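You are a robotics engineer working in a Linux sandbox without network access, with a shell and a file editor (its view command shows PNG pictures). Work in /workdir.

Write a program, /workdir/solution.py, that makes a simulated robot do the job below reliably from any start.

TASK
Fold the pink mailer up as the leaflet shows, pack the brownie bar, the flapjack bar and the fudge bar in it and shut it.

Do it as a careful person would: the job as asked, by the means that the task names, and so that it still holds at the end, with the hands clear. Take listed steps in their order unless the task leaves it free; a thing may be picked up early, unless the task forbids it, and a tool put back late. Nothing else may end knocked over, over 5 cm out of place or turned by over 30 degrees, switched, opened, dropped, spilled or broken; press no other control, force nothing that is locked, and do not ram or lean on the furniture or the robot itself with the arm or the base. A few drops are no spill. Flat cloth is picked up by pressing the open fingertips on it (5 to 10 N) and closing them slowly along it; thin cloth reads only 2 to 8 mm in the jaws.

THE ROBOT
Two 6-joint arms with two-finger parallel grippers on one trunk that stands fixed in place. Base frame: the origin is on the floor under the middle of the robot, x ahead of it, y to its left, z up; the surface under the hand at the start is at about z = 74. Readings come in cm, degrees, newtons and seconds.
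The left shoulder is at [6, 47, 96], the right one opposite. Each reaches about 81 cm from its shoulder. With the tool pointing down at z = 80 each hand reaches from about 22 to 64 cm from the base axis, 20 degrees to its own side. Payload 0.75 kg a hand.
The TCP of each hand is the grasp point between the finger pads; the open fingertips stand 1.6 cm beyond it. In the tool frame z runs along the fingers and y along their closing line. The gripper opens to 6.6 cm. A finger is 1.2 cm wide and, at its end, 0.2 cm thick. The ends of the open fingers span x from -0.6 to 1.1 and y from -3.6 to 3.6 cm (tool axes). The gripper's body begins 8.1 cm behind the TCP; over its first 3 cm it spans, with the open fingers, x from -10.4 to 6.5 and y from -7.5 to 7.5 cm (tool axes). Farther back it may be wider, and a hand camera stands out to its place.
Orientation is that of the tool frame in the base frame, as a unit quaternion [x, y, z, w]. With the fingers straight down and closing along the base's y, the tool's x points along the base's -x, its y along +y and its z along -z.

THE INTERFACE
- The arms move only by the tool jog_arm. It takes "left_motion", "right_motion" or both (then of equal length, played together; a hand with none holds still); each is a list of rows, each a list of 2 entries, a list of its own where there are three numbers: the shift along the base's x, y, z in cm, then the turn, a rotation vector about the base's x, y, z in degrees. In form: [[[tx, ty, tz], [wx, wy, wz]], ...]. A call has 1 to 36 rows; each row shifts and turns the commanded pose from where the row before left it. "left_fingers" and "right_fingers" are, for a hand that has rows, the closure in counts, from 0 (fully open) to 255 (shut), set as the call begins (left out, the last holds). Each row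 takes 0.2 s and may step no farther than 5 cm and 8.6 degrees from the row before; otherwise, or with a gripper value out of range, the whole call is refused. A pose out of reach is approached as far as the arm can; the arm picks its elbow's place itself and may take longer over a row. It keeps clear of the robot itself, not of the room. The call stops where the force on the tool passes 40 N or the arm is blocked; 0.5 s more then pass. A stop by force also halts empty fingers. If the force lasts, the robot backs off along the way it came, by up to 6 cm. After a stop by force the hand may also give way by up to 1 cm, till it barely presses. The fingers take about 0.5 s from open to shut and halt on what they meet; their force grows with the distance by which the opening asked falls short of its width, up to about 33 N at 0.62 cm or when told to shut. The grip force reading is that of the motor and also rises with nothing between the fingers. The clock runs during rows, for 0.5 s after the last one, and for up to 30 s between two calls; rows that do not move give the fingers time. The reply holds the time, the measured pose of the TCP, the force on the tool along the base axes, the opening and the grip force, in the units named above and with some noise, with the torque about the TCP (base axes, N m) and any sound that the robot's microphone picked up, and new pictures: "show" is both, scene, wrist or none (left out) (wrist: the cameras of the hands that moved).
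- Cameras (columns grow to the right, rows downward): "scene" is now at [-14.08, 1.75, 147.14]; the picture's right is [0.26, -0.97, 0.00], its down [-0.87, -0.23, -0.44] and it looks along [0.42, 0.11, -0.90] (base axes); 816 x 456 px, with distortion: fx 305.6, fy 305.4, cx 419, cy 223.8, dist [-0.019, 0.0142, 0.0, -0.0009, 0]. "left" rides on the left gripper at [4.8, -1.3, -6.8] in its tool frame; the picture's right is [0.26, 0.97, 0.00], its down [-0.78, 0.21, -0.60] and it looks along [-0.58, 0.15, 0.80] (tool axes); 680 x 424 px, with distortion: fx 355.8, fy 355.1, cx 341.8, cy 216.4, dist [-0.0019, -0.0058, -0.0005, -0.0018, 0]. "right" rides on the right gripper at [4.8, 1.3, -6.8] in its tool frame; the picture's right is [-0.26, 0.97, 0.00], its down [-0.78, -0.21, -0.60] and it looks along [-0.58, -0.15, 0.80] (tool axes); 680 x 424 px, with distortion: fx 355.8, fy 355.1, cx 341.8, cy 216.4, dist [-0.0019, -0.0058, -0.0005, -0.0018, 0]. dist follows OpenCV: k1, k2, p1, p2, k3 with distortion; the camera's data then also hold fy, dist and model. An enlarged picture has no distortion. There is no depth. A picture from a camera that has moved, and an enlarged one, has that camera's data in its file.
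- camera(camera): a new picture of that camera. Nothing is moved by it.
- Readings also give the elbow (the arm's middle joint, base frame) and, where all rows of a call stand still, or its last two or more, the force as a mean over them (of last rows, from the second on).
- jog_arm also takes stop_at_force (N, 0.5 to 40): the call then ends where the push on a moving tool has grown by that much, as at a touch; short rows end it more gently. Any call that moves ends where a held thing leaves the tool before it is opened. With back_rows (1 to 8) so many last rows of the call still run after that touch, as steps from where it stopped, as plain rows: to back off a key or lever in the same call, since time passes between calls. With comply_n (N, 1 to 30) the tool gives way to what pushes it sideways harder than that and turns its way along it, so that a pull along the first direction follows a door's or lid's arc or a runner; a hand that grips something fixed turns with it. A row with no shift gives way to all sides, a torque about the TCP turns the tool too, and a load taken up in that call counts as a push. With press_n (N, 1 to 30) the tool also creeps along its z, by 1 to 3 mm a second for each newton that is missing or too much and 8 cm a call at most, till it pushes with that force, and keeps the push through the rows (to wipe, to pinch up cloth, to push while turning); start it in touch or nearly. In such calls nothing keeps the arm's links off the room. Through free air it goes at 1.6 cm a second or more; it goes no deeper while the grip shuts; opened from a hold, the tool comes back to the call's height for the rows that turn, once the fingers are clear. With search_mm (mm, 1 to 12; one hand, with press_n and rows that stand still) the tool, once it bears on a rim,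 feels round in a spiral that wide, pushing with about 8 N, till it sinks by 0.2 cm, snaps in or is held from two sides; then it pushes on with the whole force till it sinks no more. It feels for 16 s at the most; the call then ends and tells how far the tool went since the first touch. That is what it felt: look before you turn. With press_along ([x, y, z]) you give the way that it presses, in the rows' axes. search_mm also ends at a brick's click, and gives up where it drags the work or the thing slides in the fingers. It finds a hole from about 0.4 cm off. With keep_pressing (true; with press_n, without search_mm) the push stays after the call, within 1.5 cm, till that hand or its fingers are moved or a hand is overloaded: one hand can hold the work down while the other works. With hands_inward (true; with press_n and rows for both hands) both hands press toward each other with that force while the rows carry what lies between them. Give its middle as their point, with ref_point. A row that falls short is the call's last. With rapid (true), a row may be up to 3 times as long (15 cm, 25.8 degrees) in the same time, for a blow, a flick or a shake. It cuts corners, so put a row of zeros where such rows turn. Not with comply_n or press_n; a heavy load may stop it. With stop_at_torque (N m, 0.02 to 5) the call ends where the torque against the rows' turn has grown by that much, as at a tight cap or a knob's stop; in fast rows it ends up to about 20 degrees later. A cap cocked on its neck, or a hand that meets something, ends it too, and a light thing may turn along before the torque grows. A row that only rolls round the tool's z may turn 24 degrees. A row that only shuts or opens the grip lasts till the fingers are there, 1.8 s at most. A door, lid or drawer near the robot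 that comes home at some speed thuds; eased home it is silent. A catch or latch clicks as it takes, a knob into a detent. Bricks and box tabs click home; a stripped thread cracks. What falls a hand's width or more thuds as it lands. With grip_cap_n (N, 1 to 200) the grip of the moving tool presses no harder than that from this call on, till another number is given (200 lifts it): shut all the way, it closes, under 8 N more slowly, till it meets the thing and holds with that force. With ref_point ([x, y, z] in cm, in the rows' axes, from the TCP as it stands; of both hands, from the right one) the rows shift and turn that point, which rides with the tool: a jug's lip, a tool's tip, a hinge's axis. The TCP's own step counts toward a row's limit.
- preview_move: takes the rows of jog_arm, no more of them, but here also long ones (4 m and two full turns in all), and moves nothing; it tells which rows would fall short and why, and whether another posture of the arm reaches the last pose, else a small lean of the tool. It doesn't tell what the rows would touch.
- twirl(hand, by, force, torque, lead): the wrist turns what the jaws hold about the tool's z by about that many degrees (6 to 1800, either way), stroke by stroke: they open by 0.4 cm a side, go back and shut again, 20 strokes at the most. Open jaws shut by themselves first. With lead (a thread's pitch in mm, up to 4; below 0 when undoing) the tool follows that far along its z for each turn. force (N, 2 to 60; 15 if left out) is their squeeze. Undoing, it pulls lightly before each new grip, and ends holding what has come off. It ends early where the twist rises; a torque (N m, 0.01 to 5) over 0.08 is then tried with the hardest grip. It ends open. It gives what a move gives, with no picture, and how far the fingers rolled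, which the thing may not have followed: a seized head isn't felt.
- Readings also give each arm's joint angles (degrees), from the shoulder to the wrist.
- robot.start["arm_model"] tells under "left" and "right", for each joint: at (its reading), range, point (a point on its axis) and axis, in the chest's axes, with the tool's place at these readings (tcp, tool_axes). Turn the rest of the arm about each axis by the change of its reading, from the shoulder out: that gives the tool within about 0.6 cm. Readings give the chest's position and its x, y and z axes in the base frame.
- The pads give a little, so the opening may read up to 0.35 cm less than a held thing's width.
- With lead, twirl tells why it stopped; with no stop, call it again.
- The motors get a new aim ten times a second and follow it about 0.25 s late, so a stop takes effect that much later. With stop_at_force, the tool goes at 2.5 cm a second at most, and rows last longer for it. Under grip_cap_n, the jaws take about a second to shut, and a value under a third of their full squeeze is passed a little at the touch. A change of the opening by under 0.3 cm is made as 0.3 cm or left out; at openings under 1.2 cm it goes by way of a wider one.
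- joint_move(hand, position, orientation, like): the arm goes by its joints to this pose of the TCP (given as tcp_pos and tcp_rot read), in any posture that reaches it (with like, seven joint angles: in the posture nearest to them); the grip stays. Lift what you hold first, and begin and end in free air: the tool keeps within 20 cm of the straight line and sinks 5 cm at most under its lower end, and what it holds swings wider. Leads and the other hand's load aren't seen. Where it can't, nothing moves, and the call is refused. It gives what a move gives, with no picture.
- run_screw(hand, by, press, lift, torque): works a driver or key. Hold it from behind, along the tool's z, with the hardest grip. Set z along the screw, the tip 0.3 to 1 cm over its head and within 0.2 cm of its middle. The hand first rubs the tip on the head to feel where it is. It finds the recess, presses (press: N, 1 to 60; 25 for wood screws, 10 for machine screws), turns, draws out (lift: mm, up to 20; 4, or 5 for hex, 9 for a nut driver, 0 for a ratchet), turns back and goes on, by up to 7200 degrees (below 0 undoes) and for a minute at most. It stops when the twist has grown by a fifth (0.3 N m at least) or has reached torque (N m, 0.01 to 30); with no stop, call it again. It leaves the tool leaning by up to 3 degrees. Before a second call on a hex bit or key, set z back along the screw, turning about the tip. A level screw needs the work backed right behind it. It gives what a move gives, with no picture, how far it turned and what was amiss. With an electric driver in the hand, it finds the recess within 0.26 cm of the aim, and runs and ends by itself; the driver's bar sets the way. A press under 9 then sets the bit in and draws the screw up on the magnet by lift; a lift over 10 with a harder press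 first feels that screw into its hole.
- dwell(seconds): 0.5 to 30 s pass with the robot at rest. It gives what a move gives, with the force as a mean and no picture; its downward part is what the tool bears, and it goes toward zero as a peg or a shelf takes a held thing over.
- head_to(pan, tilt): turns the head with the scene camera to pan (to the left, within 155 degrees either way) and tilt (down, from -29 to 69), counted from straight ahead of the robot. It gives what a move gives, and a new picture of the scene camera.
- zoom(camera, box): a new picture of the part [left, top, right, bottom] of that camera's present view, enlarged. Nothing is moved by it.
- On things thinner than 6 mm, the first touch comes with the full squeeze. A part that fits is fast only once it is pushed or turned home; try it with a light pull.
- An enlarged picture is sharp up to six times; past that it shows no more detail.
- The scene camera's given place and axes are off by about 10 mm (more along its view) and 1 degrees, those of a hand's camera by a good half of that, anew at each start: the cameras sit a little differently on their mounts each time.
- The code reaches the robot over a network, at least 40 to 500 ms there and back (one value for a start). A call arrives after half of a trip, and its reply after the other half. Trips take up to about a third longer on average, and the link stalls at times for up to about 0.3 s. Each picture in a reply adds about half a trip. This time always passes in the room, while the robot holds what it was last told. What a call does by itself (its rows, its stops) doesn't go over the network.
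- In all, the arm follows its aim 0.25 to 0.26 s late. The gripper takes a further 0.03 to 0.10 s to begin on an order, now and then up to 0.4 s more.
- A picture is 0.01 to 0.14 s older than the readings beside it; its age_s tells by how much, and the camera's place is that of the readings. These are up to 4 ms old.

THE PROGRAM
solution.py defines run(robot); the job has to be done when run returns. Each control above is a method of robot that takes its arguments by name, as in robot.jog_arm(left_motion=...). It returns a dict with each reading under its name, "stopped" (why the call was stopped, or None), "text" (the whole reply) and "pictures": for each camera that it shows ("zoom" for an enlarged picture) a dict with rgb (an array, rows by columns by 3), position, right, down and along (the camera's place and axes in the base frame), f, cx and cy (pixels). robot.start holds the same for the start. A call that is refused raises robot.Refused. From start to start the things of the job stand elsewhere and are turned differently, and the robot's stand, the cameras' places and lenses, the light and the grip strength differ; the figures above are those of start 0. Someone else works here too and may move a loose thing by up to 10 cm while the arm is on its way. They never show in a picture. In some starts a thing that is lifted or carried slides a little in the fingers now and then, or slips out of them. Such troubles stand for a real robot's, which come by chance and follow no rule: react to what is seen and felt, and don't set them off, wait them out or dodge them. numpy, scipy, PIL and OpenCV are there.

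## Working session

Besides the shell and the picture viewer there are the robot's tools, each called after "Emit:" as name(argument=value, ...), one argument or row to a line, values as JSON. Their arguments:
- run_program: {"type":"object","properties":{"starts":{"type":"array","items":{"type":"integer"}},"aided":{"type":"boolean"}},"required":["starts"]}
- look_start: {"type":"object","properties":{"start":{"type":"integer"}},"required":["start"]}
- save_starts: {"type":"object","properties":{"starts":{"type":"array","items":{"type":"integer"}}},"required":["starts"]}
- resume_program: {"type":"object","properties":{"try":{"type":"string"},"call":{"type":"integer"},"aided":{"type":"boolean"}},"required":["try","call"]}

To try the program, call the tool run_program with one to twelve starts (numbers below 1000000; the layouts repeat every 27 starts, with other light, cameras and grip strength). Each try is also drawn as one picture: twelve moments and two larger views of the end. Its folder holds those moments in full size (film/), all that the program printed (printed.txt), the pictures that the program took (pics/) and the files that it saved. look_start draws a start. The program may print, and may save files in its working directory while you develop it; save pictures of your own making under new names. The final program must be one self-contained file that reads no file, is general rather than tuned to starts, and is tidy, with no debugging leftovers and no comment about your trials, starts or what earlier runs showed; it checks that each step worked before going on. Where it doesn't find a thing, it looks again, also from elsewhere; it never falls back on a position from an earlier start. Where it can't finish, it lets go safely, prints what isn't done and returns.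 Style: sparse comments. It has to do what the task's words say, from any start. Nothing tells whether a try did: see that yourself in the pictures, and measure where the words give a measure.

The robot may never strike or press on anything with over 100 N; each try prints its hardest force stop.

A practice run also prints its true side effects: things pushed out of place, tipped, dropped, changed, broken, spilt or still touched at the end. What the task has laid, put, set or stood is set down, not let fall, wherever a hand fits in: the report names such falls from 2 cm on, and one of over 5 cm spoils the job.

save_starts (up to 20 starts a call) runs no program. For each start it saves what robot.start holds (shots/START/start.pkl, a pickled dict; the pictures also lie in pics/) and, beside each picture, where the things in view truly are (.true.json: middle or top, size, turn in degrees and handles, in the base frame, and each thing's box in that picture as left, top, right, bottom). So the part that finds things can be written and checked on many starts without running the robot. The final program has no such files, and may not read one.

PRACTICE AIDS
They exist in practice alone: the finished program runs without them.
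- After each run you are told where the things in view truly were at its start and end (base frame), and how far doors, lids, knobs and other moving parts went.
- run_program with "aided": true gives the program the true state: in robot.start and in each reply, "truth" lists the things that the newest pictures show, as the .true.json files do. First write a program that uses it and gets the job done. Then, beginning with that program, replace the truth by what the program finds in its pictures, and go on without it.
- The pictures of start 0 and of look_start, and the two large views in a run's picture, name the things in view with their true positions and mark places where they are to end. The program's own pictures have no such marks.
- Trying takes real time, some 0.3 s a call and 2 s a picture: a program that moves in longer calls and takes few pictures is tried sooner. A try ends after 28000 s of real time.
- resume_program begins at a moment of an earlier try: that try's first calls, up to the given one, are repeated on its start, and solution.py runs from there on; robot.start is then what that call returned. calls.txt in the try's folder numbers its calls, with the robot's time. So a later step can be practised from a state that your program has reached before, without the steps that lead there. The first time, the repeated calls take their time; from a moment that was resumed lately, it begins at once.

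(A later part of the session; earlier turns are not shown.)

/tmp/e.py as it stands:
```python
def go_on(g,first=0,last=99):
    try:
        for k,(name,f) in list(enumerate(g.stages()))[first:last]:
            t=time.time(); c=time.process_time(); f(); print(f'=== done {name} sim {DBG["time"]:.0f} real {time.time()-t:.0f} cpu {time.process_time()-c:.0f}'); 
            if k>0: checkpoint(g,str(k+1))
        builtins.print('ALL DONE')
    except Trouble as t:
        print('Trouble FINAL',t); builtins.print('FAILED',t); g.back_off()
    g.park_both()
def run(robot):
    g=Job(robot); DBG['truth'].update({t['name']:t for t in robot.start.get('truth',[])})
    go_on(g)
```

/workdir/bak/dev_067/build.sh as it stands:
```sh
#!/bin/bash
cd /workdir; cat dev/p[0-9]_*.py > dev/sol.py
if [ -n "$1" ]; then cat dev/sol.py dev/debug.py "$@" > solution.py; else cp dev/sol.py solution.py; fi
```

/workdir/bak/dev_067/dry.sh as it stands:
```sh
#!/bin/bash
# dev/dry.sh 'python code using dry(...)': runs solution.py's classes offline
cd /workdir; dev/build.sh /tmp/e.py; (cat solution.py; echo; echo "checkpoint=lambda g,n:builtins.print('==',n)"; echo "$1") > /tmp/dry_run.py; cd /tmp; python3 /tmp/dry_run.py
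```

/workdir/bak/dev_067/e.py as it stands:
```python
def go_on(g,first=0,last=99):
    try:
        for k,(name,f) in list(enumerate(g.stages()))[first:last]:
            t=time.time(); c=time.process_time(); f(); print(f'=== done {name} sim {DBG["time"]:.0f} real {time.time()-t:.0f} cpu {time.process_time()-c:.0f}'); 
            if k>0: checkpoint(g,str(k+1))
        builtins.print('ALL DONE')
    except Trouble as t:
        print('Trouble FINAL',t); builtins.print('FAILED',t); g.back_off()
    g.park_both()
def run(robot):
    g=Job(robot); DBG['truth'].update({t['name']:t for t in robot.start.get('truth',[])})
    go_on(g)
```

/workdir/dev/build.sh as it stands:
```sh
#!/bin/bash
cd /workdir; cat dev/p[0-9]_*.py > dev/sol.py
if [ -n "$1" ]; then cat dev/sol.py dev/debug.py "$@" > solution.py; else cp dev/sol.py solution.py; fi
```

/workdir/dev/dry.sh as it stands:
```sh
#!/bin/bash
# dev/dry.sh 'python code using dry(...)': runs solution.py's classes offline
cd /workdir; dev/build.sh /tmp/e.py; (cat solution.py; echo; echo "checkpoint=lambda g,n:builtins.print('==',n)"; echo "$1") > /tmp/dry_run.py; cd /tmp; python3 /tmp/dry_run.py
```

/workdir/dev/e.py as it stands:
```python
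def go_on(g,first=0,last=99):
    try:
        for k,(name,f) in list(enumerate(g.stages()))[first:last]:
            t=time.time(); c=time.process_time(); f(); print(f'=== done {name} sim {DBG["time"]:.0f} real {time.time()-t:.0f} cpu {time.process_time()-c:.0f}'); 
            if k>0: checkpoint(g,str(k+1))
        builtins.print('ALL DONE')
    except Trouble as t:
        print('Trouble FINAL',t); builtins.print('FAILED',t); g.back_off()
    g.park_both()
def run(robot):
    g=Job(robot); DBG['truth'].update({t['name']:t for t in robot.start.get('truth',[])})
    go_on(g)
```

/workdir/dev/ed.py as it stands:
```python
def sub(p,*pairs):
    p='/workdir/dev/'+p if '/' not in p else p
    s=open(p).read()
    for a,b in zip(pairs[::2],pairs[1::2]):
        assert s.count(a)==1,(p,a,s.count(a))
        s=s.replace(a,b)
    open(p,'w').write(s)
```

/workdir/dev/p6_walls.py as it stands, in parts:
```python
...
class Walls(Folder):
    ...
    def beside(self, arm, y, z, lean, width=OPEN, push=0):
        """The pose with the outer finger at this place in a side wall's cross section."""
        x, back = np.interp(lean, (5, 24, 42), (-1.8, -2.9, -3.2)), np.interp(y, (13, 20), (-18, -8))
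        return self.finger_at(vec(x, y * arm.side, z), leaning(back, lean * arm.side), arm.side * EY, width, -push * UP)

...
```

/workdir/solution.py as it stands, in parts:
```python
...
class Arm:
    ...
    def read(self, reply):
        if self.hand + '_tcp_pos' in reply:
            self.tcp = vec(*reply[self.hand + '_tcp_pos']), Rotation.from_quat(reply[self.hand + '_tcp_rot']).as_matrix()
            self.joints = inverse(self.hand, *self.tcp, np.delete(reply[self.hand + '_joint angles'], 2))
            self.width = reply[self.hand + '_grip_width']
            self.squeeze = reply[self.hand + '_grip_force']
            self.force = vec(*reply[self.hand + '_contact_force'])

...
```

```bash
cd /workdir; dev/dry.sh "$(cat dev/d.py)
def beside(self, arm, y, z, lean, width=OPEN, push=0):
        x, back = np.interp(lean, (15, 42), (-1.8, -3.3)), np.interp(lean, (15, 42), (-18, -8))
        return self.finger_at(vec(x, y * arm.side, z), leaning(back, lean * arm.side), arm.side * EY, width, -push * UP)
Walls.beside=beside
dry_job(26)" 2>&1 | grep -i "side\|Trouble\|DONE\|Error\|FAILED" | cut -c1-200 | head -50
dev/dry.sh "$(cat dev/d.py)
g=dry(Job,Mailer(41,0.5,0,{'back':90,'front':90,'left wing':20}))
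a=g.arms['left']
for name,bs in (('new',Walls.beside),):
  for st in (SIDE_SCOOP+SIDE_CREASE,SIDE_RAISE+SIDE_CLOSE):
    P=[bs(g,a,*s) for s in st]; room,q=a.posture_for(P); print(room)
    for s,p in zip(st,P):
        q=a.joints_for(p,q); print(s,q.round()); check_motion(g,a,[q],False,1.5)
" 2>&1 | cut -c1-150
```

```text
26    near l rows crease_side<attempt<work B90 d405/l.wing=0.2
26    near l rows close_side<attempt<work B90 d405/l.wing=0.3
26    near l rows close_side<attempt<work B90 rail/other=-0.4
26    near l rows close_side<attempt<work B90 rail/other=-0.2
26    near l rows close_side<attempt<work B90 rail/other=0.3
26    near l rows withdraw<close_side<attempt B90 rail/other=0.3
26    near r rows crease_side<attempt<work B90 d405/r.wing=0.4
26    near r rows close_side<attempt<work B90 d405/r.wing=0.5
26    near r rows close_side<attempt<work B90 rail/other=-0.4
26    near r rows close_side<attempt<work B90 rail/other=-0.2
26    near r rows close_side<attempt<work B90 rail/other=0.3
26    near r rows withdraw<close_side<attempt B90 rail/other=0.3
ALL DONE
14
(24.8, 2.5, 50) [ 14.  26. 132.  94.  45. -66.]
(23.5, 0.2, 50) [ 17.  30. 130. 100.  44. -71.]
(21.8, 0.2, 50) [ 20.  31. 129. 102.  43. -71.]
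(21.2, 2.9, 52) [ 20.  27. 130. 100.  44. -66.]
(19.6, 5.6, 54) [ 22.  23. 129.  99.  44. -62.]
(16.5, 7.7, 55) [ 28.  19. 130. 109.  39. -63.]
(13.2, 8.3, 55) [ 36.  19. 129. 124.  33. -70.]
(10.9, 8.3, 55) [ 39.  21. 126. 127.  31. -71.]
(9.7, 8.25, 52) [ 42.  21. 123. 125.  25. -67.]
(8, 8.2, 50) [ 44.  22. 119. 122.  21. -63.]
(7.4, 7.7, 48) [ 46.  23. 117. 120.  18. -60.]
(7.3, 7, 46) [ 46.  24. 116. 117.  16. -58.]
(7.3, 6.2, 46) [ 46.  26. 116. 121.  17. -62.]
-2.4428647939283543
(17.5, 3.2, 64, 4.6) [ 22.  34. 130. 117.  57. -80.]
(13, 3.3, 64, 4.6) [ 32.  35. 130. 136.  53. -87.]
(9.55, 4.3, 60, 4.6) [ 39.  32. 125. 139.  43. -83.]
(9.6, 4.2, 42, 4.6) [ 44.  27. 119. 124.  17. -69.]
(9.7, 4.0, 24, 4.6) [  50.   28.  109.  183.  -14. -129.]
   near l rows  B90 d405/l.wing=0.8 LIMIT [ 183.  -14. -129.] [ 183.  -14. -129.]
(9.7, 3.0, 14, 3.8) [  52.   32.  101.  166.  -25. -114.]
   near l rows  B90 d405/l.wing=0.0
(9.7, 1.6, 5, 2.9) [  54.   37.   94.  160.  -35. -110.]
   near l rows  B90 d405/l.wing=0.1 d405/lid=1.0
(9.75, 1.2, 0, 2.9) [  55.   40.   90.  157.  -41. -109.]
   near l rows  B90 d405/l.wing=0.4 d405/lid=1.0
(9.75, 1.3, 0, 2.1) [  55.   39.   91.  157.  -41. -109.]
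   near l rows  B90 d405/l.wing=0.3 d405/lid=1.0
(11.2, 2.7, 0, 2.1) [  54.   36.   95.  158.  -41. -110.]
   near l rows  B90 d405/l.wing=0.2 d405/lid=1.0
(9.8, 2.4, 0, 0.9) [  54.   37.   93.  158.  -41. -110.]
   near l rows  B90 d405/l.wing=0.1 d405/lid=1.0
```

```bash
cd /workdir; cat > /tmp/a.py <<'E'
from ed import sub
sub('p6_walls.py',"""np.interp(lean, (5, 24, 42), (-1.8, -2.9, -3.2)), np.interp(y, (13, 20), (-18, -8))
""","""np.interp(lean, (5, 24, 42), (-1.8, -3.2, -3.9)), np.interp(lean, (15, 42), (-18, -8))
""")
E
dev/py /tmp/a.py
dev/dry.sh "$(cat dev/d.py)
for w in (2,13,20):
  g=dry(Job,Mailer(41,0.5,0,{'back':90,'front':90,'left wing':w}))
  a=g.arms['left']
  for st in (SIDE_SCOOP+SIDE_CREASE,SIDE_RAISE+SIDE_CLOSE):
    P=[g.beside(a,*s) for s in st]; room,q=a.posture_for(P); print(w,room)
    for s,p,p2 in zip(st,P,P[1:]):
        Q=[]
        for t in np.linspace(0,1,6): q=a.joints_for(p.toward(p2,t),q); Q.append(q)
        check_motion(g,a,Q,False,0.7)
for x,y,yaw in itertools.product((39.5,42.5),(-2.5,3.5),(-5,5)):
  g=dry(Job,Mailer(x,y,yaw,{'back':90,'front':90})); print(x,y,yaw,[round(a.posture_for([g.beside(a,*s) for s in SIDE_RAISE+SIDE_CLOSE])[0]) for a in g.arms.values()])
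" 2>&1 | cut -c1-150
```

```text
2 14
2 12.742358390641005
13 14
   near l rows  B90 d405/l.wing=0.4
13 12.742358390641005
   near l rows  B90 d405/l.wing=0.4
   near l rows  B90 d405/l.wing=0.1
   near l rows  B90 d405/l.wing=0.4
   near l rows  B90 d405/l.wing=0.4
   near l rows  B90 d405/l.wing=0.4
   near l rows  B90 d405/l.wing=0.6
   near l rows  B90 d405/l.wing=0.3
   near l rows  B90 d405/l.wing=0.3
20 14
20 12.742358390641005
   near l rows  B90 d405/l.wing=0.2
   near l rows  B90 d405/l.wing=0.2
   near l rows  B90 d405/l.wing=0.0
   near l rows  B90 d405/l.wing=0.1
   near l rows  B90 d405/l.wing=0.1
   near l rows  B90 d405/l.wing=0.3
   near l rows  B90 d405/l.wing=0.0
   near l rows  B90 d405/l.wing=0.0
39.5 -2.5 -5 [14, 1]
39.5 -2.5 5 [4, 14]
39.5 3.5 -5 [14, 4]
39.5 3.5 5 [1, 14]
42.5 -2.5 -5 [14, 8]
42.5 -2.5 5 [10, 14]
42.5 3.5 -5 [14, 10]
42.5 3.5 5 [7, 14]
```

```bash
cd /workdir; dev/build.sh /tmp/e.py; cp -r dev bak/dev_068; python3 -c "import ast;ast.parse(open('solution.py').read())"
```

```text
(no output)
```

Emit:
run_program(
  starts=[54,59,62,66,67,70,51,56,64,73,58,65],
  aided=true,
)

```text
start 54: the program ran to its end; ended at 1175 s after 543 calls; force stops 0; side effects: none; picture: runs/068_start54/film.png
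truly, at the start (base frame, cm): pink mailer middle [25.7, 6.2, 74.1], turned -107.0 degrees; brownie bar middle [39.5, 37.4, 74.9], turned 27.0 degrees; pink mailer inside top [26.1, 6.1, 74.2], turned -107.0 degrees; flapjack bar middle [33.6, -37.9, 74.8], turned 20.0 degrees; fudge bar middle [40.1, -24.9, 74.8], turned -104.0 degrees; pink mailer left back ear middle [37.9, 15.1, 74.1], turned to 0.0 degrees (shut 90.0, open 0.0); pink mailer left wall top middle [30.4, 21.7, 74.1], turned to 0.0 degrees (shut 90.0, open 0.0); pink mailer left outer wall middle [29.4, 18.4, 74.1], turned to 0.0 degrees (shut 90.0, open 0.0); pink mailer left inner wall middle [31.4, 25.0, 74.1], turned to 0.0 degrees (shut 90.0, open 0.0); pink mailer right back ear middle [31.0, -8.0, 74.1], turned to 0.0 degrees (shut 90.0, open 0.0); pink mailer right lid wing middle [40.4, -9.9, 74.1], turned to 0.0 degrees (shut 90.0, open 0.0); pink mailer left lid wing middle [46.8, 11.5, 74.1], turned to 0.0 degrees (shut 90.0, open 0.0); pink mailer right inner wall middle [20.1, -12.6, 74.1], turned to 0.0 degrees (shut 90.0, open 0.0); pink mailer right wall top middle [21.0, -9.4, 74.1], turned to 0.0 degrees (shut 90.0, open 0.0); pink mailer right outer wall middle [22.0, -6.1, 74.1], turned to 0.0 degrees (shut 90.0, open 0.0); pink mailer back wall middle [34.6, 3.5, 74.1], turned to -0.0 degrees (shut 90.0, open 0.0)
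truly, at the end (base frame, cm): pink mailer middle [40.6, 1.0, 74.1], turned -87.0 degrees; pink mailer left wall top middle [40.2, 10.4, 80.5], turned to 85.0 degrees (shut 90.0, open 0.0); pink mailer left front ear middle [36.8, 10.2, 77.2], turned to 89.6 degrees (shut 90.0, open 0.0); pink mailer left outer wall middle [40.2, 10.6, 77.3], turned to 89.6 degrees (shut 90.0, open 0.0); pink mailer left inner wall middle [40.2, 10.1, 77.4], turned to 94.4 degrees (shut 90.0, open 0.0); pink mailer left lid wing middle [40.2, 9.4, 77.9], turned to 98.0 degrees (shut 90.0, open 0.0); pink mailer lid middle [40.6, 1.0, 80.3], turned to 91.2 degrees (shut 90.0, open 0.0); pink mailer right wall top middle [41.1, -8.4, 80.5], turned to 88.1 degrees (shut 90.0, open 0.0); pink mailer front wall middle [34.5, 0.7, 77.3], turned to 89.4 degrees (shut 90.0, open 0.0); pink mailer tuck flap middle [34.7, 0.7, 77.2], turned to 88.4 degrees (shut 90.0, open 0.0)
truly, parts that move: pink mailer left back ear turns from 90 (shut) to 0 (open) degrees: 0 at the start, -28.8 to 172 on the way, 89.5 at the end; pink mailer left wall top turns from 90 (shut) to 0 (open) degrees: 0 at the start, -0.6 to 92.1 on the way, 85 at the end; pink mailer left outer wall turns from 90 (shut) to 0 (open) degrees: 0 at the start, -2 to 90.7 on the way, 89.6 at the end; pink mailer left inner wall turns from 90 (shut) to 0 (open) degrees: 0 at the start, 0 to 103.4 on the way, 94.4 at the end; pink mailer right back ear turns from 90 (shut) to 0 (open) degrees: 0 at the start, -11.9 to 172 on the way, 89.5 at the end; pink mailer right lid wing turns from 90 (shut) to 0 (open) degrees: 0 at the start, 0 to 172 on the way, 101.2 at the end; pink mailer left lid wing turns from 90 (shut) to 0 (open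) degrees: 0 at the start, -12.9 to 172 on the way, 98 at the end; pink mailer right inner wall turns from 90 (shut) to 0 (open) degrees: 0 at the start, 0 to 107.3 on the way, 92.1 at the end
ALL DONE

start 59: the program ran to its end; ended at 1149 s after 509 calls; force stops 0; side effects: none; picture: runs/068_start59/film.png
truly, at the start (base frame, cm): pink mailer middle [31.8, -8.1, 74.1], turned -115.0 degrees; brownie bar middle [26.3, 37.7, 74.9], turned 118.0 degrees; pink mailer inside top [32.1, -8.3, 74.2], turned -115.0 degrees; flapjack bar middle [29.7, -34.9, 74.8], turned 12.0 degrees; fudge bar middle [46.3, -32.6, 74.8], turned 177.0 degrees; pink mailer right lid wing middle [44.1, -26.0, 74.1], turned to 0.0 degrees (shut 90.0, open 0.0); pink mailer right back ear middle [35.1, -22.9, 74.1], turned to 0.0 degrees (shut 90.0, open 0.0); pink mailer left outer wall middle [37.1, 3.5, 74.1], turned to 0.0 degrees (shut 90.0, open 0.0); pink mailer left wall top middle [38.5, 6.6, 74.1], turned to 0.0 degrees (shut 90.0, open 0.0); pink mailer left front ear middle [28.5, 6.7, 74.1], turned to -0.0 degrees (shut 90.0, open 0.0); pink mailer left inner wall middle [39.9, 9.7, 74.1], turned to 0.0 degrees (shut 90.0, open 0.0); pink mailer tuck flap middle [56.6, -19.5, 74.1], turned to -0.0 degrees (shut 90.0, open 0.0); pink mailer lid middle [48.6, -15.8, 74.1], turned to -0.0 degrees (shut 90.0, open 0.0); pink mailer left back ear middle [45.1, -0.9, 74.1], turned to 0.0 degrees (shut 90.0, open 0.0); pink mailer front wall middle [23.3, -4.3, 74.1], turned to 0.0 degrees (shut 90.0, open 0.0); pink mailer back wall middle [40.2, -12.0, 74.1], turned to -0.0 degrees (shut 90.0, open 0.0)
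truly, at the end (base frame, cm): pink mailer middle [40.9, 1.2, 74.1], turned -88.0 degrees; pink mailer left wall top middle [40.5, 10.6, 80.5], turned to 88.3 degrees (shut 90.0, open 0.0); pink mailer left front ear middle [37.1, 10.4, 77.2], turned to 89.6 degrees (shut 90.0, open 0.0); pink mailer left outer wall middle [40.5, 10.8, 77.3], turned to 89.6 degrees (shut 90.0, open 0.0); pink mailer left inner wall middle [40.5, 10.4, 77.4], turned to 92.0 degrees (shut 90.0, open 0.0); pink mailer left lid wing middle [40.5, 9.5, 77.9], turned to 101.4 degrees (shut 90.0, open 0.0); pink mailer lid middle [40.9, 1.2, 80.3], turned to 90.7 degrees (shut 90.0, open 0.0); pink mailer right wall top middle [41.3, -8.1, 80.5], turned to 87.4 degrees (shut 90.0, open 0.0); pink mailer front wall middle [34.8, 1.0, 77.3], turned to 89.3 degrees (shut 90.0, open 0.0); pink mailer tuck flap middle [35.0, 1.0, 77.2], turned to 88.9 degrees (shut 90.0, open 0.0)
truly, parts that move: pink mailer right lid wing turns from 90 (shut) to 0 (open) degrees: 0 at the start, 0 to 172 on the way, 96.6 at the end; pink mailer right back ear turns from 90 (shut) to 0 (open) degrees: 0 at the start, -19.2 to 172 on the way, 89.6 at the end; pink mailer left outer wall turns from 90 (shut) to 0 (open) degrees: 0 at the start, -1.2 to 90.4 on the way, 89.6 at the end; pink mailer left wall top turns from 90 (shut) to 0 (open) degrees: 0 at the start, -0.4 to 100.1 on the way, 88.3 at the end; pink mailer left front ear turns from 90 (shut) to 0 (open) degrees: -0 at the start, -36.8 to 172 on the way, 89.6 at the end; pink mailer left inner wall turns from 90 (shut) to 0 (open) degrees: 0 at the start, 0 to 106.2 on the way, 92 at the end; pink mailer tuck flap turns from 90 (shut) to 0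 (open) degrees: -0 at the start, -0 to 129 on the way, 88.9 at the end; pink mailer lid turns from 90 (shut) to 0 (open) degrees: -0 at the start, -1.9 to 90.7 on the way, 90.7 at the end
ALL DONE

start 62: the program ran to its end; ended at 1230 s after 538 calls; force stops 0; side effects: none; picture: runs/068_start62/film.png
truly, at the start (base frame, cm): pink mailer middle [29.8, 2.3, 74.1], turned -79.0 degrees; brownie bar middle [38.6, 27.3, 74.9], turned 161.0 degrees; pink mailer inside top [30.2, 2.4, 74.2], turned -79.0 degrees; flapjack bar middle [41.4, -35.1, 74.8], turned 124.0 degrees; fudge bar middle [54.3, -29.8, 74.8], turned 83.0 degrees; pink mailer left back ear middle [36.4, 15.9, 74.1], turned to 0.0 degrees (shut 90.0, open 0.0); pink mailer left outer wall middle [27.3, 14.9, 74.1], turned to 0.0 degrees (shut 90.0, open 0.0); pink mailer left wall top middle [26.7, 18.3, 74.1], turned to 0.0 degrees (shut 90.0, open 0.0); pink mailer back wall middle [38.9, 4.1, 74.1], turned to -0.0 degrees (shut 90.0, open 0.0); pink mailer left inner wall middle [26.0, 21.6, 74.1], turned to 0.0 degrees (shut 90.0, open 0.0); pink mailer left lid wing middle [45.9, 16.9, 74.1], turned to 0.0 degrees (shut 90.0, open 0.0); pink mailer lid middle [47.9, 5.9, 74.1], turned to -0.0 degrees (shut 90.0, open 0.0); pink mailer front wall middle [20.7, 0.6, 74.1], turned to 0.0 degrees (shut 90.0, open 0.0); pink mailer right inner wall middle [33.5, -16.9, 74.1], turned to 0.0 degrees (shut 90.0, open 0.0); pink mailer right back ear middle [41.1, -7.7, 74.1], turned to 0.0 degrees (shut 90.0, open 0.0); pink mailer right outer wall middle [32.2, -10.2, 74.1], turned to 0.0 degrees (shut 90.0, open 0.0)
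truly, at the end (base frame, cm): pink mailer middle [40.4, 0.7, 74.1], turned -88.0 degrees; pink mailer left wall top middle [40.2, 10.0, 80.5], turned to 87.4 degrees (shut 90.0, open 0.0); pink mailer left front ear middle [36.8, 9.9, 77.2], turned to 89.5 degrees (shut 90.0, open 0.0); pink mailer left outer wall middle [40.2, 10.3, 77.3], turned to 89.6 degrees (shut 90.0, open 0.0); pink mailer left inner wall middle [40.2, 9.8, 77.4], turned to 92.8 degrees (shut 90.0, open 0.0); pink mailer left lid wing middle [40.1, 8.9, 77.9], turned to 101.6 degrees (shut 90.0, open 0.0); pink mailer lid middle [40.4, 0.7, 80.3], turned to 90.8 degrees (shut 90.0, open 0.0); pink mailer right wall top middle [40.7, -8.7, 80.5], turned to 88.0 degrees (shut 90.0, open 0.0); pink mailer front wall middle [34.3, 0.5, 77.3], turned to 89.2 degrees (shut 90.0, open 0.0); pink mailer tuck flap middle [34.5, 0.5, 77.2], turned to 88.8 degrees (shut 90.0, open 0.0)
truly, parts that move: pink mailer left back ear turns from 90 (shut) to 0 (open) degrees: 0 at the start, -29.6 to 172 on the way, 89.5 at the end; pink mailer left outer wall turns from 90 (shut) to 0 (open) degrees: 0 at the start, -1.2 to 90.5 on the way, 89.6 at the end; pink mailer left wall top turns from 90 (shut) to 0 (open) degrees: 0 at the start, -0.2 to 99.4 on the way, 87.4 at the end; pink mailer back wall turns from 90 (shut) to 0 (open) degrees: -0 at the start, -0 to 146.4 on the way, 91.1 at the end; pink mailer left inner wall turns from 90 (shut) to 0 (open) degrees: 0 at the start, 0 to 106.9 on the way, 92.8 at the end; pink mailer left lid wing turns from 90 (shut) to 0 (open) degrees: 0 at the start, -11.9 to 172 on the way, 101.6 at the end; pink mailer lid turns from 90 (shut) to 0 (open) degrees: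 -0 at the start, -2 to 90.8 on the way, 90.8 at the end; pink mailer front wall turns from 90 (shut) to 0 (open) degrees: 0 at the start, 0 to 153.1 on the way, 89.2 at the end
ALL DONE

start 66: the program ran to its end; ended at 1157 s after 512 calls; force stops 0; side effects: none; picture: runs/068_start66/film.png
truly, at the start (base frame, cm): pink mailer middle [27.5, 1.3, 74.1], turned -93.0 degrees; brownie bar middle [35.1, 45.6, 74.9], turned 27.0 degrees; pink mailer inside top [27.9, 1.3, 74.2], turned -93.0 degrees; flapjack bar middle [27.0, -39.9, 74.8], turned -95.0 degrees; fudge bar middle [33.5, -23.6, 74.8], turned 15.0 degrees; pink mailer right back ear middle [36.1, -11.2, 74.1], turned to 0.0 degrees (shut 90.0, open 0.0); pink mailer right inner wall middle [26.6, -18.3, 74.1], turned to 0.0 degrees (shut 90.0, open 0.0); pink mailer right wall top middle [26.8, -14.9, 74.1], turned to 0.0 degrees (shut 90.0, open 0.0); pink mailer left back ear middle [37.2, 12.9, 74.1], turned to 0.0 degrees (shut 90.0, open 0.0); pink mailer left outer wall middle [28.1, 14.1, 74.1], turned to 0.0 degrees (shut 90.0, open 0.0); pink mailer right outer wall middle [26.9, -11.5, 74.1], turned to 0.0 degrees (shut 90.0, open 0.0); pink mailer right lid wing middle [45.6, -10.7, 74.1], turned to 0.0 degrees (shut 90.0, open 0.0); pink mailer left wall top middle [28.2, 17.5, 74.1], turned to 0.0 degrees (shut 90.0, open 0.0); pink mailer left inner wall middle [28.4, 20.9, 74.1], turned to 0.0 degrees (shut 90.0, open 0.0); pink mailer back wall middle [36.8, 0.9, 74.1], turned to -0.0 degrees (shut 90.0, open 0.0); pink mailer left lid wing middle [46.6, 11.6, 74.1], turned to 0.0 degrees (shut 90.0, open 0.0)
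truly, at the end (base frame, cm): pink mailer middle [41.1, 0.7, 74.1], turned -90.0 degrees; pink mailer left wall top middle [41.1, 10.1, 80.5], turned to 88.3 degrees (shut 90.0, open 0.0); pink mailer left front ear middle [37.7, 10.0, 77.2], turned to 89.6 degrees (shut 90.0, open 0.0); pink mailer left outer wall middle [41.1, 10.3, 77.3], turned to 89.6 degrees (shut 90.0, open 0.0); pink mailer left inner wall middle [41.1, 9.8, 77.4], turned to 92.0 degrees (shut 90.0, open 0.0); pink mailer left lid wing middle [41.0, 9.2, 77.9], turned to 96.6 degrees (shut 90.0, open 0.0); pink mailer lid middle [41.1, 0.7, 80.3], turned to 90.8 degrees (shut 90.0, open 0.0); pink mailer right wall top middle [41.2, -8.7, 80.5], turned to 87.8 degrees (shut 90.0, open 0.0); pink mailer front wall middle [35.0, 0.6, 77.3], turned to 89.4 degrees (shut 90.0, open 0.0); pink mailer tuck flap middle [35.2, 0.6, 77.2], turned to 88.8 degrees (shut 90.0, open 0.0)
truly, parts that move: pink mailer right back ear turns from 90 (shut) to 0 (open) degrees: 0 at the start, -12.3 to 172 on the way, 89.5 at the end; pink mailer right inner wall turns from 90 (shut) to 0 (open) degrees: 0 at the start, -0.1 to 105.8 on the way, 92.5 at the end; pink mailer right wall top turns from 90 (shut) to 0 (open) degrees: 0 at the start, -0.4 to 103.5 on the way, 87.8 at the end; pink mailer left back ear turns from 90 (shut) to 0 (open) degrees: 0 at the start, -28.2 to 172 on the way, 89.5 at the end; pink mailer left outer wall turns from 90 (shut) to 0 (open) degrees: 0 at the start, -1.3 to 90.5 on the way, 89.6 at the end; pink mailer right outer wall turns from 90 (shut) to 0 (open) degrees: 0 at the start, 0 to 90.4 on the way, 89.6 at the end; pink mailer right lid wing turns from 90 (shut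) to 0 (open) degrees: 0 at the start, 0 to 172 on the way, 97.6 at the end; pink mailer left wall top turns from 90 (shut) to 0 (open) degrees: 0 at the start, -3.6 to 102.5 on the way, 88.3 at the end
ALL DONE

start 67: the program ran to its end; ended at 1392 s after 522 calls; force stops 0; side effects: none; picture: runs/068_start67/film.png
truly, at the start (base frame, cm): pink mailer middle [28.7, -1.1, 74.1], turned -70.0 degrees; brownie bar middle [37.5, 31.0, 74.9], turned 131.0 degrees; pink mailer inside top [29.1, -1.0, 74.2], turned -70.0 degrees; flapjack bar middle [36.9, -34.5, 74.8], turned -138.0 degrees; fudge bar middle [48.4, -26.7, 74.8], turned 156.0 degrees; pink mailer back wall middle [37.5, 2.0, 74.1], turned to -0.0 degrees (shut 90.0, open 0.0); pink mailer left back ear middle [33.2, 13.3, 74.1], turned to 0.0 degrees (shut 90.0, open 0.0); pink mailer lid middle [46.1, 5.1, 74.1], turned to -0.0 degrees (shut 90.0, open 0.0); pink mailer left outer wall middle [24.4, 10.9, 74.1], turned to 0.0 degrees (shut 90.0, open 0.0); pink mailer left lid wing middle [42.5, 15.7, 74.1], turned to 0.0 degrees (shut 90.0, open 0.0); pink mailer left wall top middle [23.2, 14.1, 74.1], turned to 0.0 degrees (shut 90.0, open 0.0); pink mailer right back ear middle [41.4, -9.4, 74.1], turned to 0.0 degrees (shut 90.0, open 0.0); pink mailer right wall top middle [34.2, -16.4, 74.1], turned to 0.0 degrees (shut 90.0, open 0.0); pink mailer right outer wall middle [33.0, -13.2, 74.1], turned to 0.0 degrees (shut 90.0, open 0.0); pink mailer left inner wall middle [22.1, 17.3, 74.1], turned to 0.0 degrees (shut 90.0, open 0.0); pink mailer right inner wall middle [35.3, -19.6, 74.1], turned to 0.0 degrees (shut 90.0, open 0.0)
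truly, at the end (base frame, cm): pink mailer middle [41.5, -0.5, 74.1], turned -92.0 degrees; pink mailer left wall top middle [41.8, 8.8, 80.5], turned to 86.5 degrees (shut 90.0, open 0.0); pink mailer left front ear middle [38.4, 8.9, 77.2], turned to 89.6 degrees (shut 90.0, open 0.0); pink mailer left outer wall middle [41.8, 9.1, 77.3], turned to 89.6 degrees (shut 90.0, open 0.0); pink mailer left lid wing middle [41.6, 7.9, 78.1], turned to 98.9 degrees (shut 90.0, open 0.0); pink mailer left inner wall middle [41.8, 8.6, 77.4], turned to 93.7 degrees (shut 90.0, open 0.0); pink mailer right wall top middle [41.2, -9.9, 80.5], turned to 87.4 degrees (shut 90.0, open 0.0); pink mailer lid middle [41.5, -0.5, 80.5], turned to 89.4 degrees (shut 90.0, open 0.0)
truly, parts that move: pink mailer back wall turns from 90 (shut) to 0 (open) degrees: -0 at the start, -0 to 146.6 on the way, 91 at the end; pink mailer left back ear turns from 90 (shut) to 0 (open) degrees: 0 at the start, -28.1 to 172 on the way, 89.5 at the end; pink mailer lid turns from 90 (shut) to 0 (open) degrees: -0 at the start, -2.5 to 89.4 on the way, 89.4 at the end; pink mailer left outer wall turns from 90 (shut) to 0 (open) degrees: 0 at the start, -0.9 to 90.6 on the way, 89.6 at the end; pink mailer left lid wing turns from 90 (shut) to 0 (open) degrees: 0 at the start, -12.6 to 172 on the way, 98.9 at the end; pink mailer left wall top turns from 90 (shut) to 0 (open) degrees: 0 at the start, -0.8 to 100.3 on the way, 86.5 at the end; pink mailer right back ear turns from 90 (shut) to 0 (open) degrees: 0 at the start, -19.6 to 172 on the way, 89.6 at the end; pink mailer right wall top turns from 90 (shut) to 0 (open) degrees: 0 at the start, -0.3 to 103 on the way, 87.4 at the end
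ALL DONE

start 70: the program ran to its end; ended at 1251 s after 531 calls; force stops 0; side effects: none; picture: runs/068_start70/film.png
truly, at the start (base frame, cm): pink mailer middle [32.0, 8.6, 74.1], turned -112.0 degrees; brownie bar middle [44.8, 34.6, 74.9], turned 21.0 degrees; pink mailer inside top [32.3, 8.4, 74.2], turned -112.0 degrees; flapjack bar middle [46.6, -20.8, 74.8], turned -102.0 degrees; fudge bar middle [57.2, -24.1, 74.8], turned 69.0 degrees; pink mailer right lid wing middle [45.1, -8.7, 74.1], turned to 0.0 degrees (shut 90.0, open 0.0); pink mailer right back ear middle [36.0, -6.0, 74.1], turned to 0.0 degrees (shut 90.0, open 0.0); pink mailer right inner wall middle [24.7, -9.6, 74.1], turned to 0.0 degrees (shut 90.0, open 0.0); pink mailer right wall top middle [25.9, -6.5, 74.1], turned to 0.0 degrees (shut 90.0, open 0.0); pink mailer right outer wall middle [27.2, -3.3, 74.1], turned to 0.0 degrees (shut 90.0, open 0.0); pink mailer left outer wall middle [36.7, 20.5, 74.1], turned to 0.0 degrees (shut 90.0, open 0.0); pink mailer left wall top middle [38.0, 23.7, 74.1], turned to 0.0 degrees (shut 90.0, open 0.0); pink mailer left inner wall middle [39.2, 26.8, 74.1], turned to 0.0 degrees (shut 90.0, open 0.0); pink mailer left front ear middle [27.9, 23.2, 74.1], turned to -0.0 degrees (shut 90.0, open 0.0); pink mailer lid middle [49.1, 1.7, 74.1], turned to -0.0 degrees (shut 90.0, open 0.0); pink mailer back wall middle [40.6, 5.1, 74.1], turned to -0.0 degrees (shut 90.0, open 0.0)
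truly, at the end (base frame, cm): pink mailer middle [40.6, 0.7, 74.1], turned -88.0 degrees; pink mailer left wall top middle [40.3, 10.0, 80.5], turned to 88.3 degrees (shut 90.0, open 0.0); pink mailer left front ear middle [36.8, 9.9, 77.2], turned to 89.5 degrees (shut 90.0, open 0.0); pink mailer left outer wall middle [40.2, 10.3, 77.3], turned to 89.6 degrees (shut 90.0, open 0.0); pink mailer left inner wall middle [40.3, 9.8, 77.4], turned to 92.0 degrees (shut 90.0, open 0.0); pink mailer left lid wing middle [40.2, 9.1, 78.0], turned to 97.8 degrees (shut 90.0, open 0.0); pink mailer right wall top middle [41.0, -8.7, 80.5], turned to 88.5 degrees (shut 90.0, open 0.0); pink mailer lid middle [40.6, 0.7, 80.4], turned to 90.0 degrees (shut 90.0, open 0.0); pink mailer tuck flap middle [34.7, 0.4, 77.4], turned to 89.6 degrees (shut 90.0, open 0.0); pink mailer front wall middle [34.5, 0.4, 77.3], turned to 89.2 degrees (shut 90.0, open 0.0)
truly, parts that move: pink mailer right lid wing turns from 90 (shut) to 0 (open) degrees: 0 at the start, 0 to 172 on the way, 97.1 at the end; pink mailer right back ear turns from 90 (shut) to 0 (open) degrees: 0 at the start, -20.8 to 172 on the way, 89.6 at the end; pink mailer right inner wall turns from 90 (shut) to 0 (open) degrees: 0 at the start, 0 to 107.7 on the way, 91.7 at the end; pink mailer right wall top turns from 90 (shut) to 0 (open) degrees: 0 at the start, -0.4 to 102.9 on the way, 88.5 at the end; pink mailer right outer wall turns from 90 (shut) to 0 (open) degrees: 0 at the start, 0 to 90.4 on the way, 89.6 at the end; pink mailer left outer wall turns from 90 (shut) to 0 (open) degrees: 0 at the start, -1.7 to 90.6 on the way, 89.6 at the end; pink mailer left wall top turns from 90 (shut) to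 0 (open) degrees: 0 at the start, -1.9 to 102.2 on the way, 88.3 at the end; pink mailer left inner wall turns from 90 (shut) to 0 (open) degrees: 0 at the start, 0 to 107 on the way, 92 at the end
ALL DONE

start 51: the program ran to its end; ended at 1288 s after 511 calls; force stops 0; side effects: none; picture: runs/068_start51/film.png
truly, at the start (base frame, cm): pink mailer middle [31.9, 10.7, 74.1], turned -89.0 degrees; brownie bar middle [52.4, 31.0, 74.9], turned -16.0 degrees; pink mailer inside top [32.3, 10.7, 74.2], turned -89.0 degrees; flapjack bar middle [30.3, -30.9, 74.8], turned 49.0 degrees; fudge bar middle [53.6, -15.0, 74.8], turned 139.0 degrees; pink mailer right inner wall middle [32.2, -8.9, 74.1], turned to 0.0 degrees (shut 90.0, open 0.0); pink mailer right wall top middle [32.1, -5.6, 74.1], turned to 0.0 degrees (shut 90.0, open 0.0); pink mailer right outer wall middle [32.1, -2.1, 74.1], turned to 0.0 degrees (shut 90.0, open 0.0); pink mailer left back ear middle [40.9, 22.9, 74.1], turned to 0.0 degrees (shut 90.0, open 0.0); pink mailer left outer wall middle [31.7, 23.5, 74.1], turned to 0.0 degrees (shut 90.0, open 0.0); pink mailer left wall top middle [31.7, 26.9, 74.1], turned to 0.0 degrees (shut 90.0, open 0.0); pink mailer right back ear middle [41.2, -1.3, 74.1], turned to 0.0 degrees (shut 90.0, open 0.0); pink mailer back wall middle [41.2, 10.8, 74.1], turned to -0.0 degrees (shut 90.0, open 0.0); pink mailer right front ear middle [22.9, -1.5, 74.1], turned to -0.0 degrees (shut 90.0, open 0.0); pink mailer left inner wall middle [31.6, 30.3, 74.1], turned to 0.0 degrees (shut 90.0, open 0.0); pink mailer left lid wing middle [50.4, 22.1, 74.1], turned to 0.0 degrees (shut 90.0, open 0.0)
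truly, at the end (base frame, cm): pink mailer middle [41.0, 0.9, 74.1], turned -88.0 degrees; pink mailer left wall top middle [40.7, 10.3, 80.5], turned to 88.0 degrees (shut 90.0, open 0.0); pink mailer left front ear middle [37.3, 10.2, 77.2], turned to 89.6 degrees (shut 90.0, open 0.0); pink mailer left outer wall middle [40.7, 10.5, 77.3], turned to 89.6 degrees (shut 90.0, open 0.0); pink mailer left inner wall middle [40.7, 10.1, 77.4], turned to 92.2 degrees (shut 90.0, open 0.0); pink mailer left lid wing middle [40.6, 9.4, 77.9], turned to 97.8 degrees (shut 90.0, open 0.0); pink mailer lid middle [41.0, 0.9, 80.3], turned to 91.0 degrees (shut 90.0, open 0.0); pink mailer right wall top middle [41.4, -8.4, 80.5], turned to 88.0 degrees (shut 90.0, open 0.0); pink mailer front wall middle [34.9, 0.7, 77.3], turned to 89.3 degrees (shut 90.0, open 0.0); pink mailer tuck flap middle [35.1, 0.7, 77.2], turned to 88.6 degrees (shut 90.0, open 0.0)
truly, parts that move: pink mailer right inner wall turns from 90 (shut) to 0 (open) degrees: 0 at the start, 0 to 105.2 on the way, 92.2 at the end; pink mailer right wall top turns from 90 (shut) to 0 (open) degrees: 0 at the start, -0.2 to 103.1 on the way, 88 at the end; pink mailer right outer wall turns from 90 (shut) to 0 (open) degrees: 0 at the start, -0.1 to 90.5 on the way, 89.6 at the end; pink mailer left back ear turns from 90 (shut) to 0 (open) degrees: 0 at the start, -28.9 to 172 on the way, 89.5 at the end; pink mailer left outer wall turns from 90 (shut) to 0 (open) degrees: 0 at the start, -2.3 to 90.6 on the way, 89.6 at the end; pink mailer left wall top turns from 90 (shut) to 0 (open) degrees: 0 at the start, -0.3 to 102.6 on the way, 88 at the end; pink mailer right back ear turns from 90 (shut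) to 0 (open) degrees: 0 at the start, -20 to 172 on the way, 89.5 at the end; pink mailer back wall turns from 90 (shut) to 0 (open) degrees: -0 at the start, -0 to 146.7 on the way, 91 at the end
ALL DONE

start 56: the program ran to its end; ended at 1188 s after 507 calls; force stops 0; side effects: none; picture: runs/068_start56/film.png
truly, at the start (base frame, cm): pink mailer middle [29.2, -6.9, 74.1], turned -68.0 degrees; brownie bar middle [45.2, 19.4, 74.9], turned -161.0 degrees; pink mailer inside top [29.6, -6.7, 74.2], turned -68.0 degrees; flapjack bar middle [35.4, -36.8, 74.8], turned 104.0 degrees; fudge bar middle [52.0, -30.3, 74.8], turned 87.0 degrees; pink mailer right inner wall middle [36.6, -25.0, 74.1], turned to 0.0 degrees (shut 90.0, open 0.0); pink mailer left outer wall middle [24.4, 5.0, 74.1], turned to 0.0 degrees (shut 90.0, open 0.0); pink mailer right wall top middle [35.3, -21.9, 74.1], turned to 0.0 degrees (shut 90.0, open 0.0); pink mailer left back ear middle [33.2, 7.8, 74.1], turned to 0.0 degrees (shut 90.0, open 0.0); pink mailer left wall top middle [23.1, 8.2, 74.1], turned to 0.0 degrees (shut 90.0, open 0.0); pink mailer left inner wall middle [21.9, 11.3, 74.1], turned to 0.0 degrees (shut 90.0, open 0.0); pink mailer right outer wall middle [34.1, -18.7, 74.1], turned to 0.0 degrees (shut 90.0, open 0.0); pink mailer back wall middle [37.9, -3.4, 74.1], turned to -0.0 degrees (shut 90.0, open 0.0); pink mailer right front ear middle [25.3, -21.5, 74.1], turned to -0.0 degrees (shut 90.0, open 0.0); pink mailer left lid wing middle [42.3, 10.5, 74.1], turned to 0.0 degrees (shut 90.0, open 0.0); pink mailer front wall middle [20.7, -10.3, 74.1], turned to 0.0 degrees (shut 90.0, open 0.0)
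truly, at the end (base frame, cm): pink mailer middle [40.9, 1.0, 74.1], turned -89.0 degrees; pink mailer left wall top middle [40.7, 10.3, 80.5], turned to 87.6 degrees (shut 90.0, open 0.0); pink mailer left front ear middle [37.3, 10.2, 77.2], turned to 89.6 degrees (shut 90.0, open 0.0); pink mailer left outer wall middle [40.7, 10.6, 77.3], turned to 89.6 degrees (shut 90.0, open 0.0); pink mailer left inner wall middle [40.7, 10.1, 77.4], turned to 92.6 degrees (shut 90.0, open 0.0); pink mailer left lid wing middle [40.6, 9.4, 77.9], turned to 97.0 degrees (shut 90.0, open 0.0); pink mailer lid middle [40.9, 1.0, 80.3], turned to 91.1 degrees (shut 90.0, open 0.0); pink mailer right wall top middle [41.1, -8.4, 80.5], turned to 87.9 degrees (shut 90.0, open 0.0); pink mailer front wall middle [34.7, 0.8, 77.3], turned to 89.4 degrees (shut 90.0, open 0.0); pink mailer tuck flap middle [34.9, 0.8, 77.2], turned to 88.5 degrees (shut 90.0, open 0.0)
truly, parts that move: pink mailer right inner wall turns from 90 (shut) to 0 (open) degrees: 0 at the start, 0 to 107.2 on the way, 92.4 at the end; pink mailer left outer wall turns from 90 (shut) to 0 (open) degrees: 0 at the start, -1.3 to 90.4 on the way, 89.6 at the end; pink mailer right wall top turns from 90 (shut) to 0 (open) degrees: 0 at the start, -1.2 to 103.4 on the way, 87.9 at the end; pink mailer left back ear turns from 90 (shut) to 0 (open) degrees: 0 at the start, -27.7 to 172 on the way, 89.5 at the end; pink mailer left wall top turns from 90 (shut) to 0 (open) degrees: 0 at the start, -0.4 to 102.9 on the way, 87.6 at the end; pink mailer left inner wall turns from 90 (shut) to 0 (open) degrees: 0 at the start, 0 to 107.4 on the way, 92.6 at the end; pink mailer right outer wall turns from 90 (shut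) to 0 (open) degrees: 0 at the start, -0.1 to 90.4 on the way, 89.6 at the end; pink mailer back wall turns from 90 (shut) to 0 (open) degrees: -0 at the start, -0 to 146 on the way, 90.9 at the end
ALL DONE

start 64: the program ran to its end; ended at 1158 s after 528 calls; force stops 0; side effects: none; picture: runs/068_start64/film.png
truly, at the start (base frame, cm): pink mailer middle [26.4, -2.3, 74.1], turned -127.0 degrees; brownie bar middle [39.7, 29.4, 74.9], turned 136.0 degrees; pink mailer inside top [26.7, -2.6, 74.2], turned -127.0 degrees; flapjack bar middle [40.9, -33.9, 74.8], turned -155.0 degrees; fudge bar middle [52.1, -22.7, 75.0], turned 171.0 degrees; pink mailer tuck flap middle [48.2, -18.9, 74.1], turned to -0.0 degrees (shut 90.0, open 0.0); pink mailer right lid wing middle [34.5, -22.5, 74.1], turned to 0.0 degrees (shut 90.0, open 0.0); pink mailer left outer wall middle [34.1, 7.9, 74.1], turned to 0.0 degrees (shut 90.0, open 0.0); pink mailer left wall top middle [36.2, 10.6, 74.1], turned to 0.0 degrees (shut 90.0, open 0.0); pink mailer lid middle [41.1, -13.5, 74.1], turned to -0.0 degrees (shut 90.0, open 0.0); pink mailer left back ear middle [40.9, 1.7, 74.1], turned to 0.0 degrees (shut 90.0, open 0.0); pink mailer left inner wall middle [38.2, 13.3, 74.1], turned to 0.0 degrees (shut 90.0, open 0.0); pink mailer left front ear middle [26.4, 12.8, 74.1], turned to -0.0 degrees (shut 90.0, open 0.0); pink mailer back wall middle [33.8, -8.0, 74.1], turned to -0.0 degrees (shut 90.0, open 0.0); pink mailer front wall middle [19.0, 3.3, 74.1], turned to 0.0 degrees (shut 90.0, open 0.0); pink mailer left lid wing middle [48.0, -4.7, 74.1], turned to 0.0 degrees (shut 90.0, open 0.0)
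truly, at the end (base frame, cm): pink mailer middle [41.1, 0.9, 74.1], turned -88.0 degrees; pink mailer left wall top middle [40.8, 10.3, 80.5], turned to 87.1 degrees (shut 90.0, open 0.0); pink mailer left front ear middle [37.4, 10.2, 77.2], turned to 89.5 degrees (shut 90.0, open 0.0); pink mailer left outer wall middle [40.8, 10.5, 77.3], turned to 89.6 degrees (shut 90.0, open 0.0); pink mailer left lid wing middle [40.7, 9.3, 78.0], turned to 97.4 degrees (shut 90.0, open 0.0); pink mailer left inner wall middle [40.8, 10.0, 77.4], turned to 92.6 degrees (shut 90.0, open 0.0); pink mailer lid middle [41.0, 0.9, 80.4], turned to 89.6 degrees (shut 90.0, open 0.0); pink mailer right wall top middle [41.3, -8.5, 80.5], turned to 88.2 degrees (shut 90.0, open 0.0); pink mailer tuck flap middle [35.1, 0.7, 77.4], turned to 90.1 degrees (shut 90.0, open 0.0); pink mailer front wall middle [34.9, 0.7, 77.3], turned to 89.2 degrees (shut 90.0, open 0.0)
truly, parts that move: pink mailer tuck flap turns from 90 (shut) to 0 (open) degrees: -0 at the start, -0 to 130.1 on the way, 90.1 at the end; pink mailer right lid wing turns from 90 (shut) to 0 (open) degrees: 0 at the start, 0 to 172 on the way, 97.3 at the end; pink mailer left outer wall turns from 90 (shut) to 0 (open) degrees: 0 at the start, -1.4 to 90.5 on the way, 89.6 at the end; pink mailer left wall top turns from 90 (shut) to 0 (open) degrees: 0 at the start, -1.6 to 94.7 on the way, 87.1 at the end; pink mailer lid turns from 90 (shut) to 0 (open) degrees: -0 at the start, -1.3 to 89.6 on the way, 89.6 at the end; pink mailer left back ear turns from 90 (shut) to 0 (open) degrees: 0 at the start, -28.3 to 172 on the way, 89.5 at the end; pink mailer left inner wall turns from 90 (shut) to 0 (open) degrees: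 0 at the start, 0 to 109 on the way, 92.6 at the end; pink mailer left front ear turns from 90 (shut) to 0 (open) degrees: -0 at the start, -27.5 to 172 on the way, 89.5 at the end
ALL DONE

start 73: the program ran to its end; ended at 1213 s after 464 calls; force stops 0; side effects: none; picture: runs/068_start73/film.png
truly, at the start (base frame, cm): pink mailer middle [30.0, 3.8, 74.1], turned -83.0 degrees; brownie bar middle [39.4, 37.9, 74.9], turned -100.0 degrees; pink mailer inside top [30.4, 3.9, 74.2], turned -83.0 degrees; flapjack bar middle [40.4, -20.6, 75.0], turned 111.0 degrees; fudge bar middle [53.7, -21.9, 74.8], turned -69.0 degrees; pink mailer left back ear middle [37.7, 16.9, 74.1], turned to 0.0 degrees (shut 90.0, open 0.0); pink mailer left outer wall middle [28.5, 16.5, 74.1], turned to -0.0 degrees (shut 90.0, open 0.0); pink mailer left wall top middle [28.1, 19.9, 74.1], turned to -0.0 degrees (shut 90.0, open 0.0); pink mailer left lid wing middle [47.2, 17.1, 74.1], turned to 0.0 degrees (shut 90.0, open 0.0); pink mailer left inner wall middle [27.7, 23.3, 74.1], turned to -0.0 degrees (shut 90.0, open 0.0); pink mailer back wall middle [39.3, 4.9, 74.1], turned to 0.0 degrees (shut 90.0, open 0.0); pink mailer lid middle [48.4, 6.0, 74.1], turned to -0.0 degrees (shut 90.0, open 0.0); pink mailer right inner wall middle [32.4, -15.7, 74.1], turned to -0.0 degrees (shut 90.0, open 0.0); pink mailer right wall top middle [32.0, -12.3, 74.1], turned to -0.0 degrees (shut 90.0, open 0.0); pink mailer right outer wall middle [31.6, -8.9, 74.1], turned to -0.0 degrees (shut 90.0, open 0.0); pink mailer right front ear middle [22.4, -9.3, 74.1], turned to -0.0 degrees (shut 90.0, open 0.0)
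truly, at the end (base frame, cm): pink mailer middle [41.3, 0.6, 74.1], turned -89.0 degrees; pink mailer left wall top middle [41.2, 10.0, 80.5], turned to 87.1 degrees (shut 90.0, open 0.0); pink mailer left front ear middle [37.7, 9.9, 77.2], turned to 89.6 degrees (shut 90.0, open 0.0); pink mailer left outer wall middle [41.2, 10.2, 77.3], turned to 89.6 degrees (shut 90.0, open 0.0); pink mailer left inner wall middle [41.2, 9.7, 77.4], turned to 93.1 degrees (shut 90.0, open 0.0); pink mailer left lid wing middle [41.1, 9.0, 78.0], turned to 97.7 degrees (shut 90.0, open 0.0); pink mailer lid middle [41.3, 0.6, 80.4], turned to 90.3 degrees (shut 90.0, open 0.0); pink mailer tuck flap middle [35.3, 0.5, 77.3], turned to 89.4 degrees (shut 90.0, open 0.0); pink mailer front wall middle [35.1, 0.5, 77.3], turned to 89.3 degrees (shut 90.0, open 0.0); pink mailer right wall top middle [41.4, -8.8, 80.5], turned to 87.4 degrees (shut 90.0, open 0.0)
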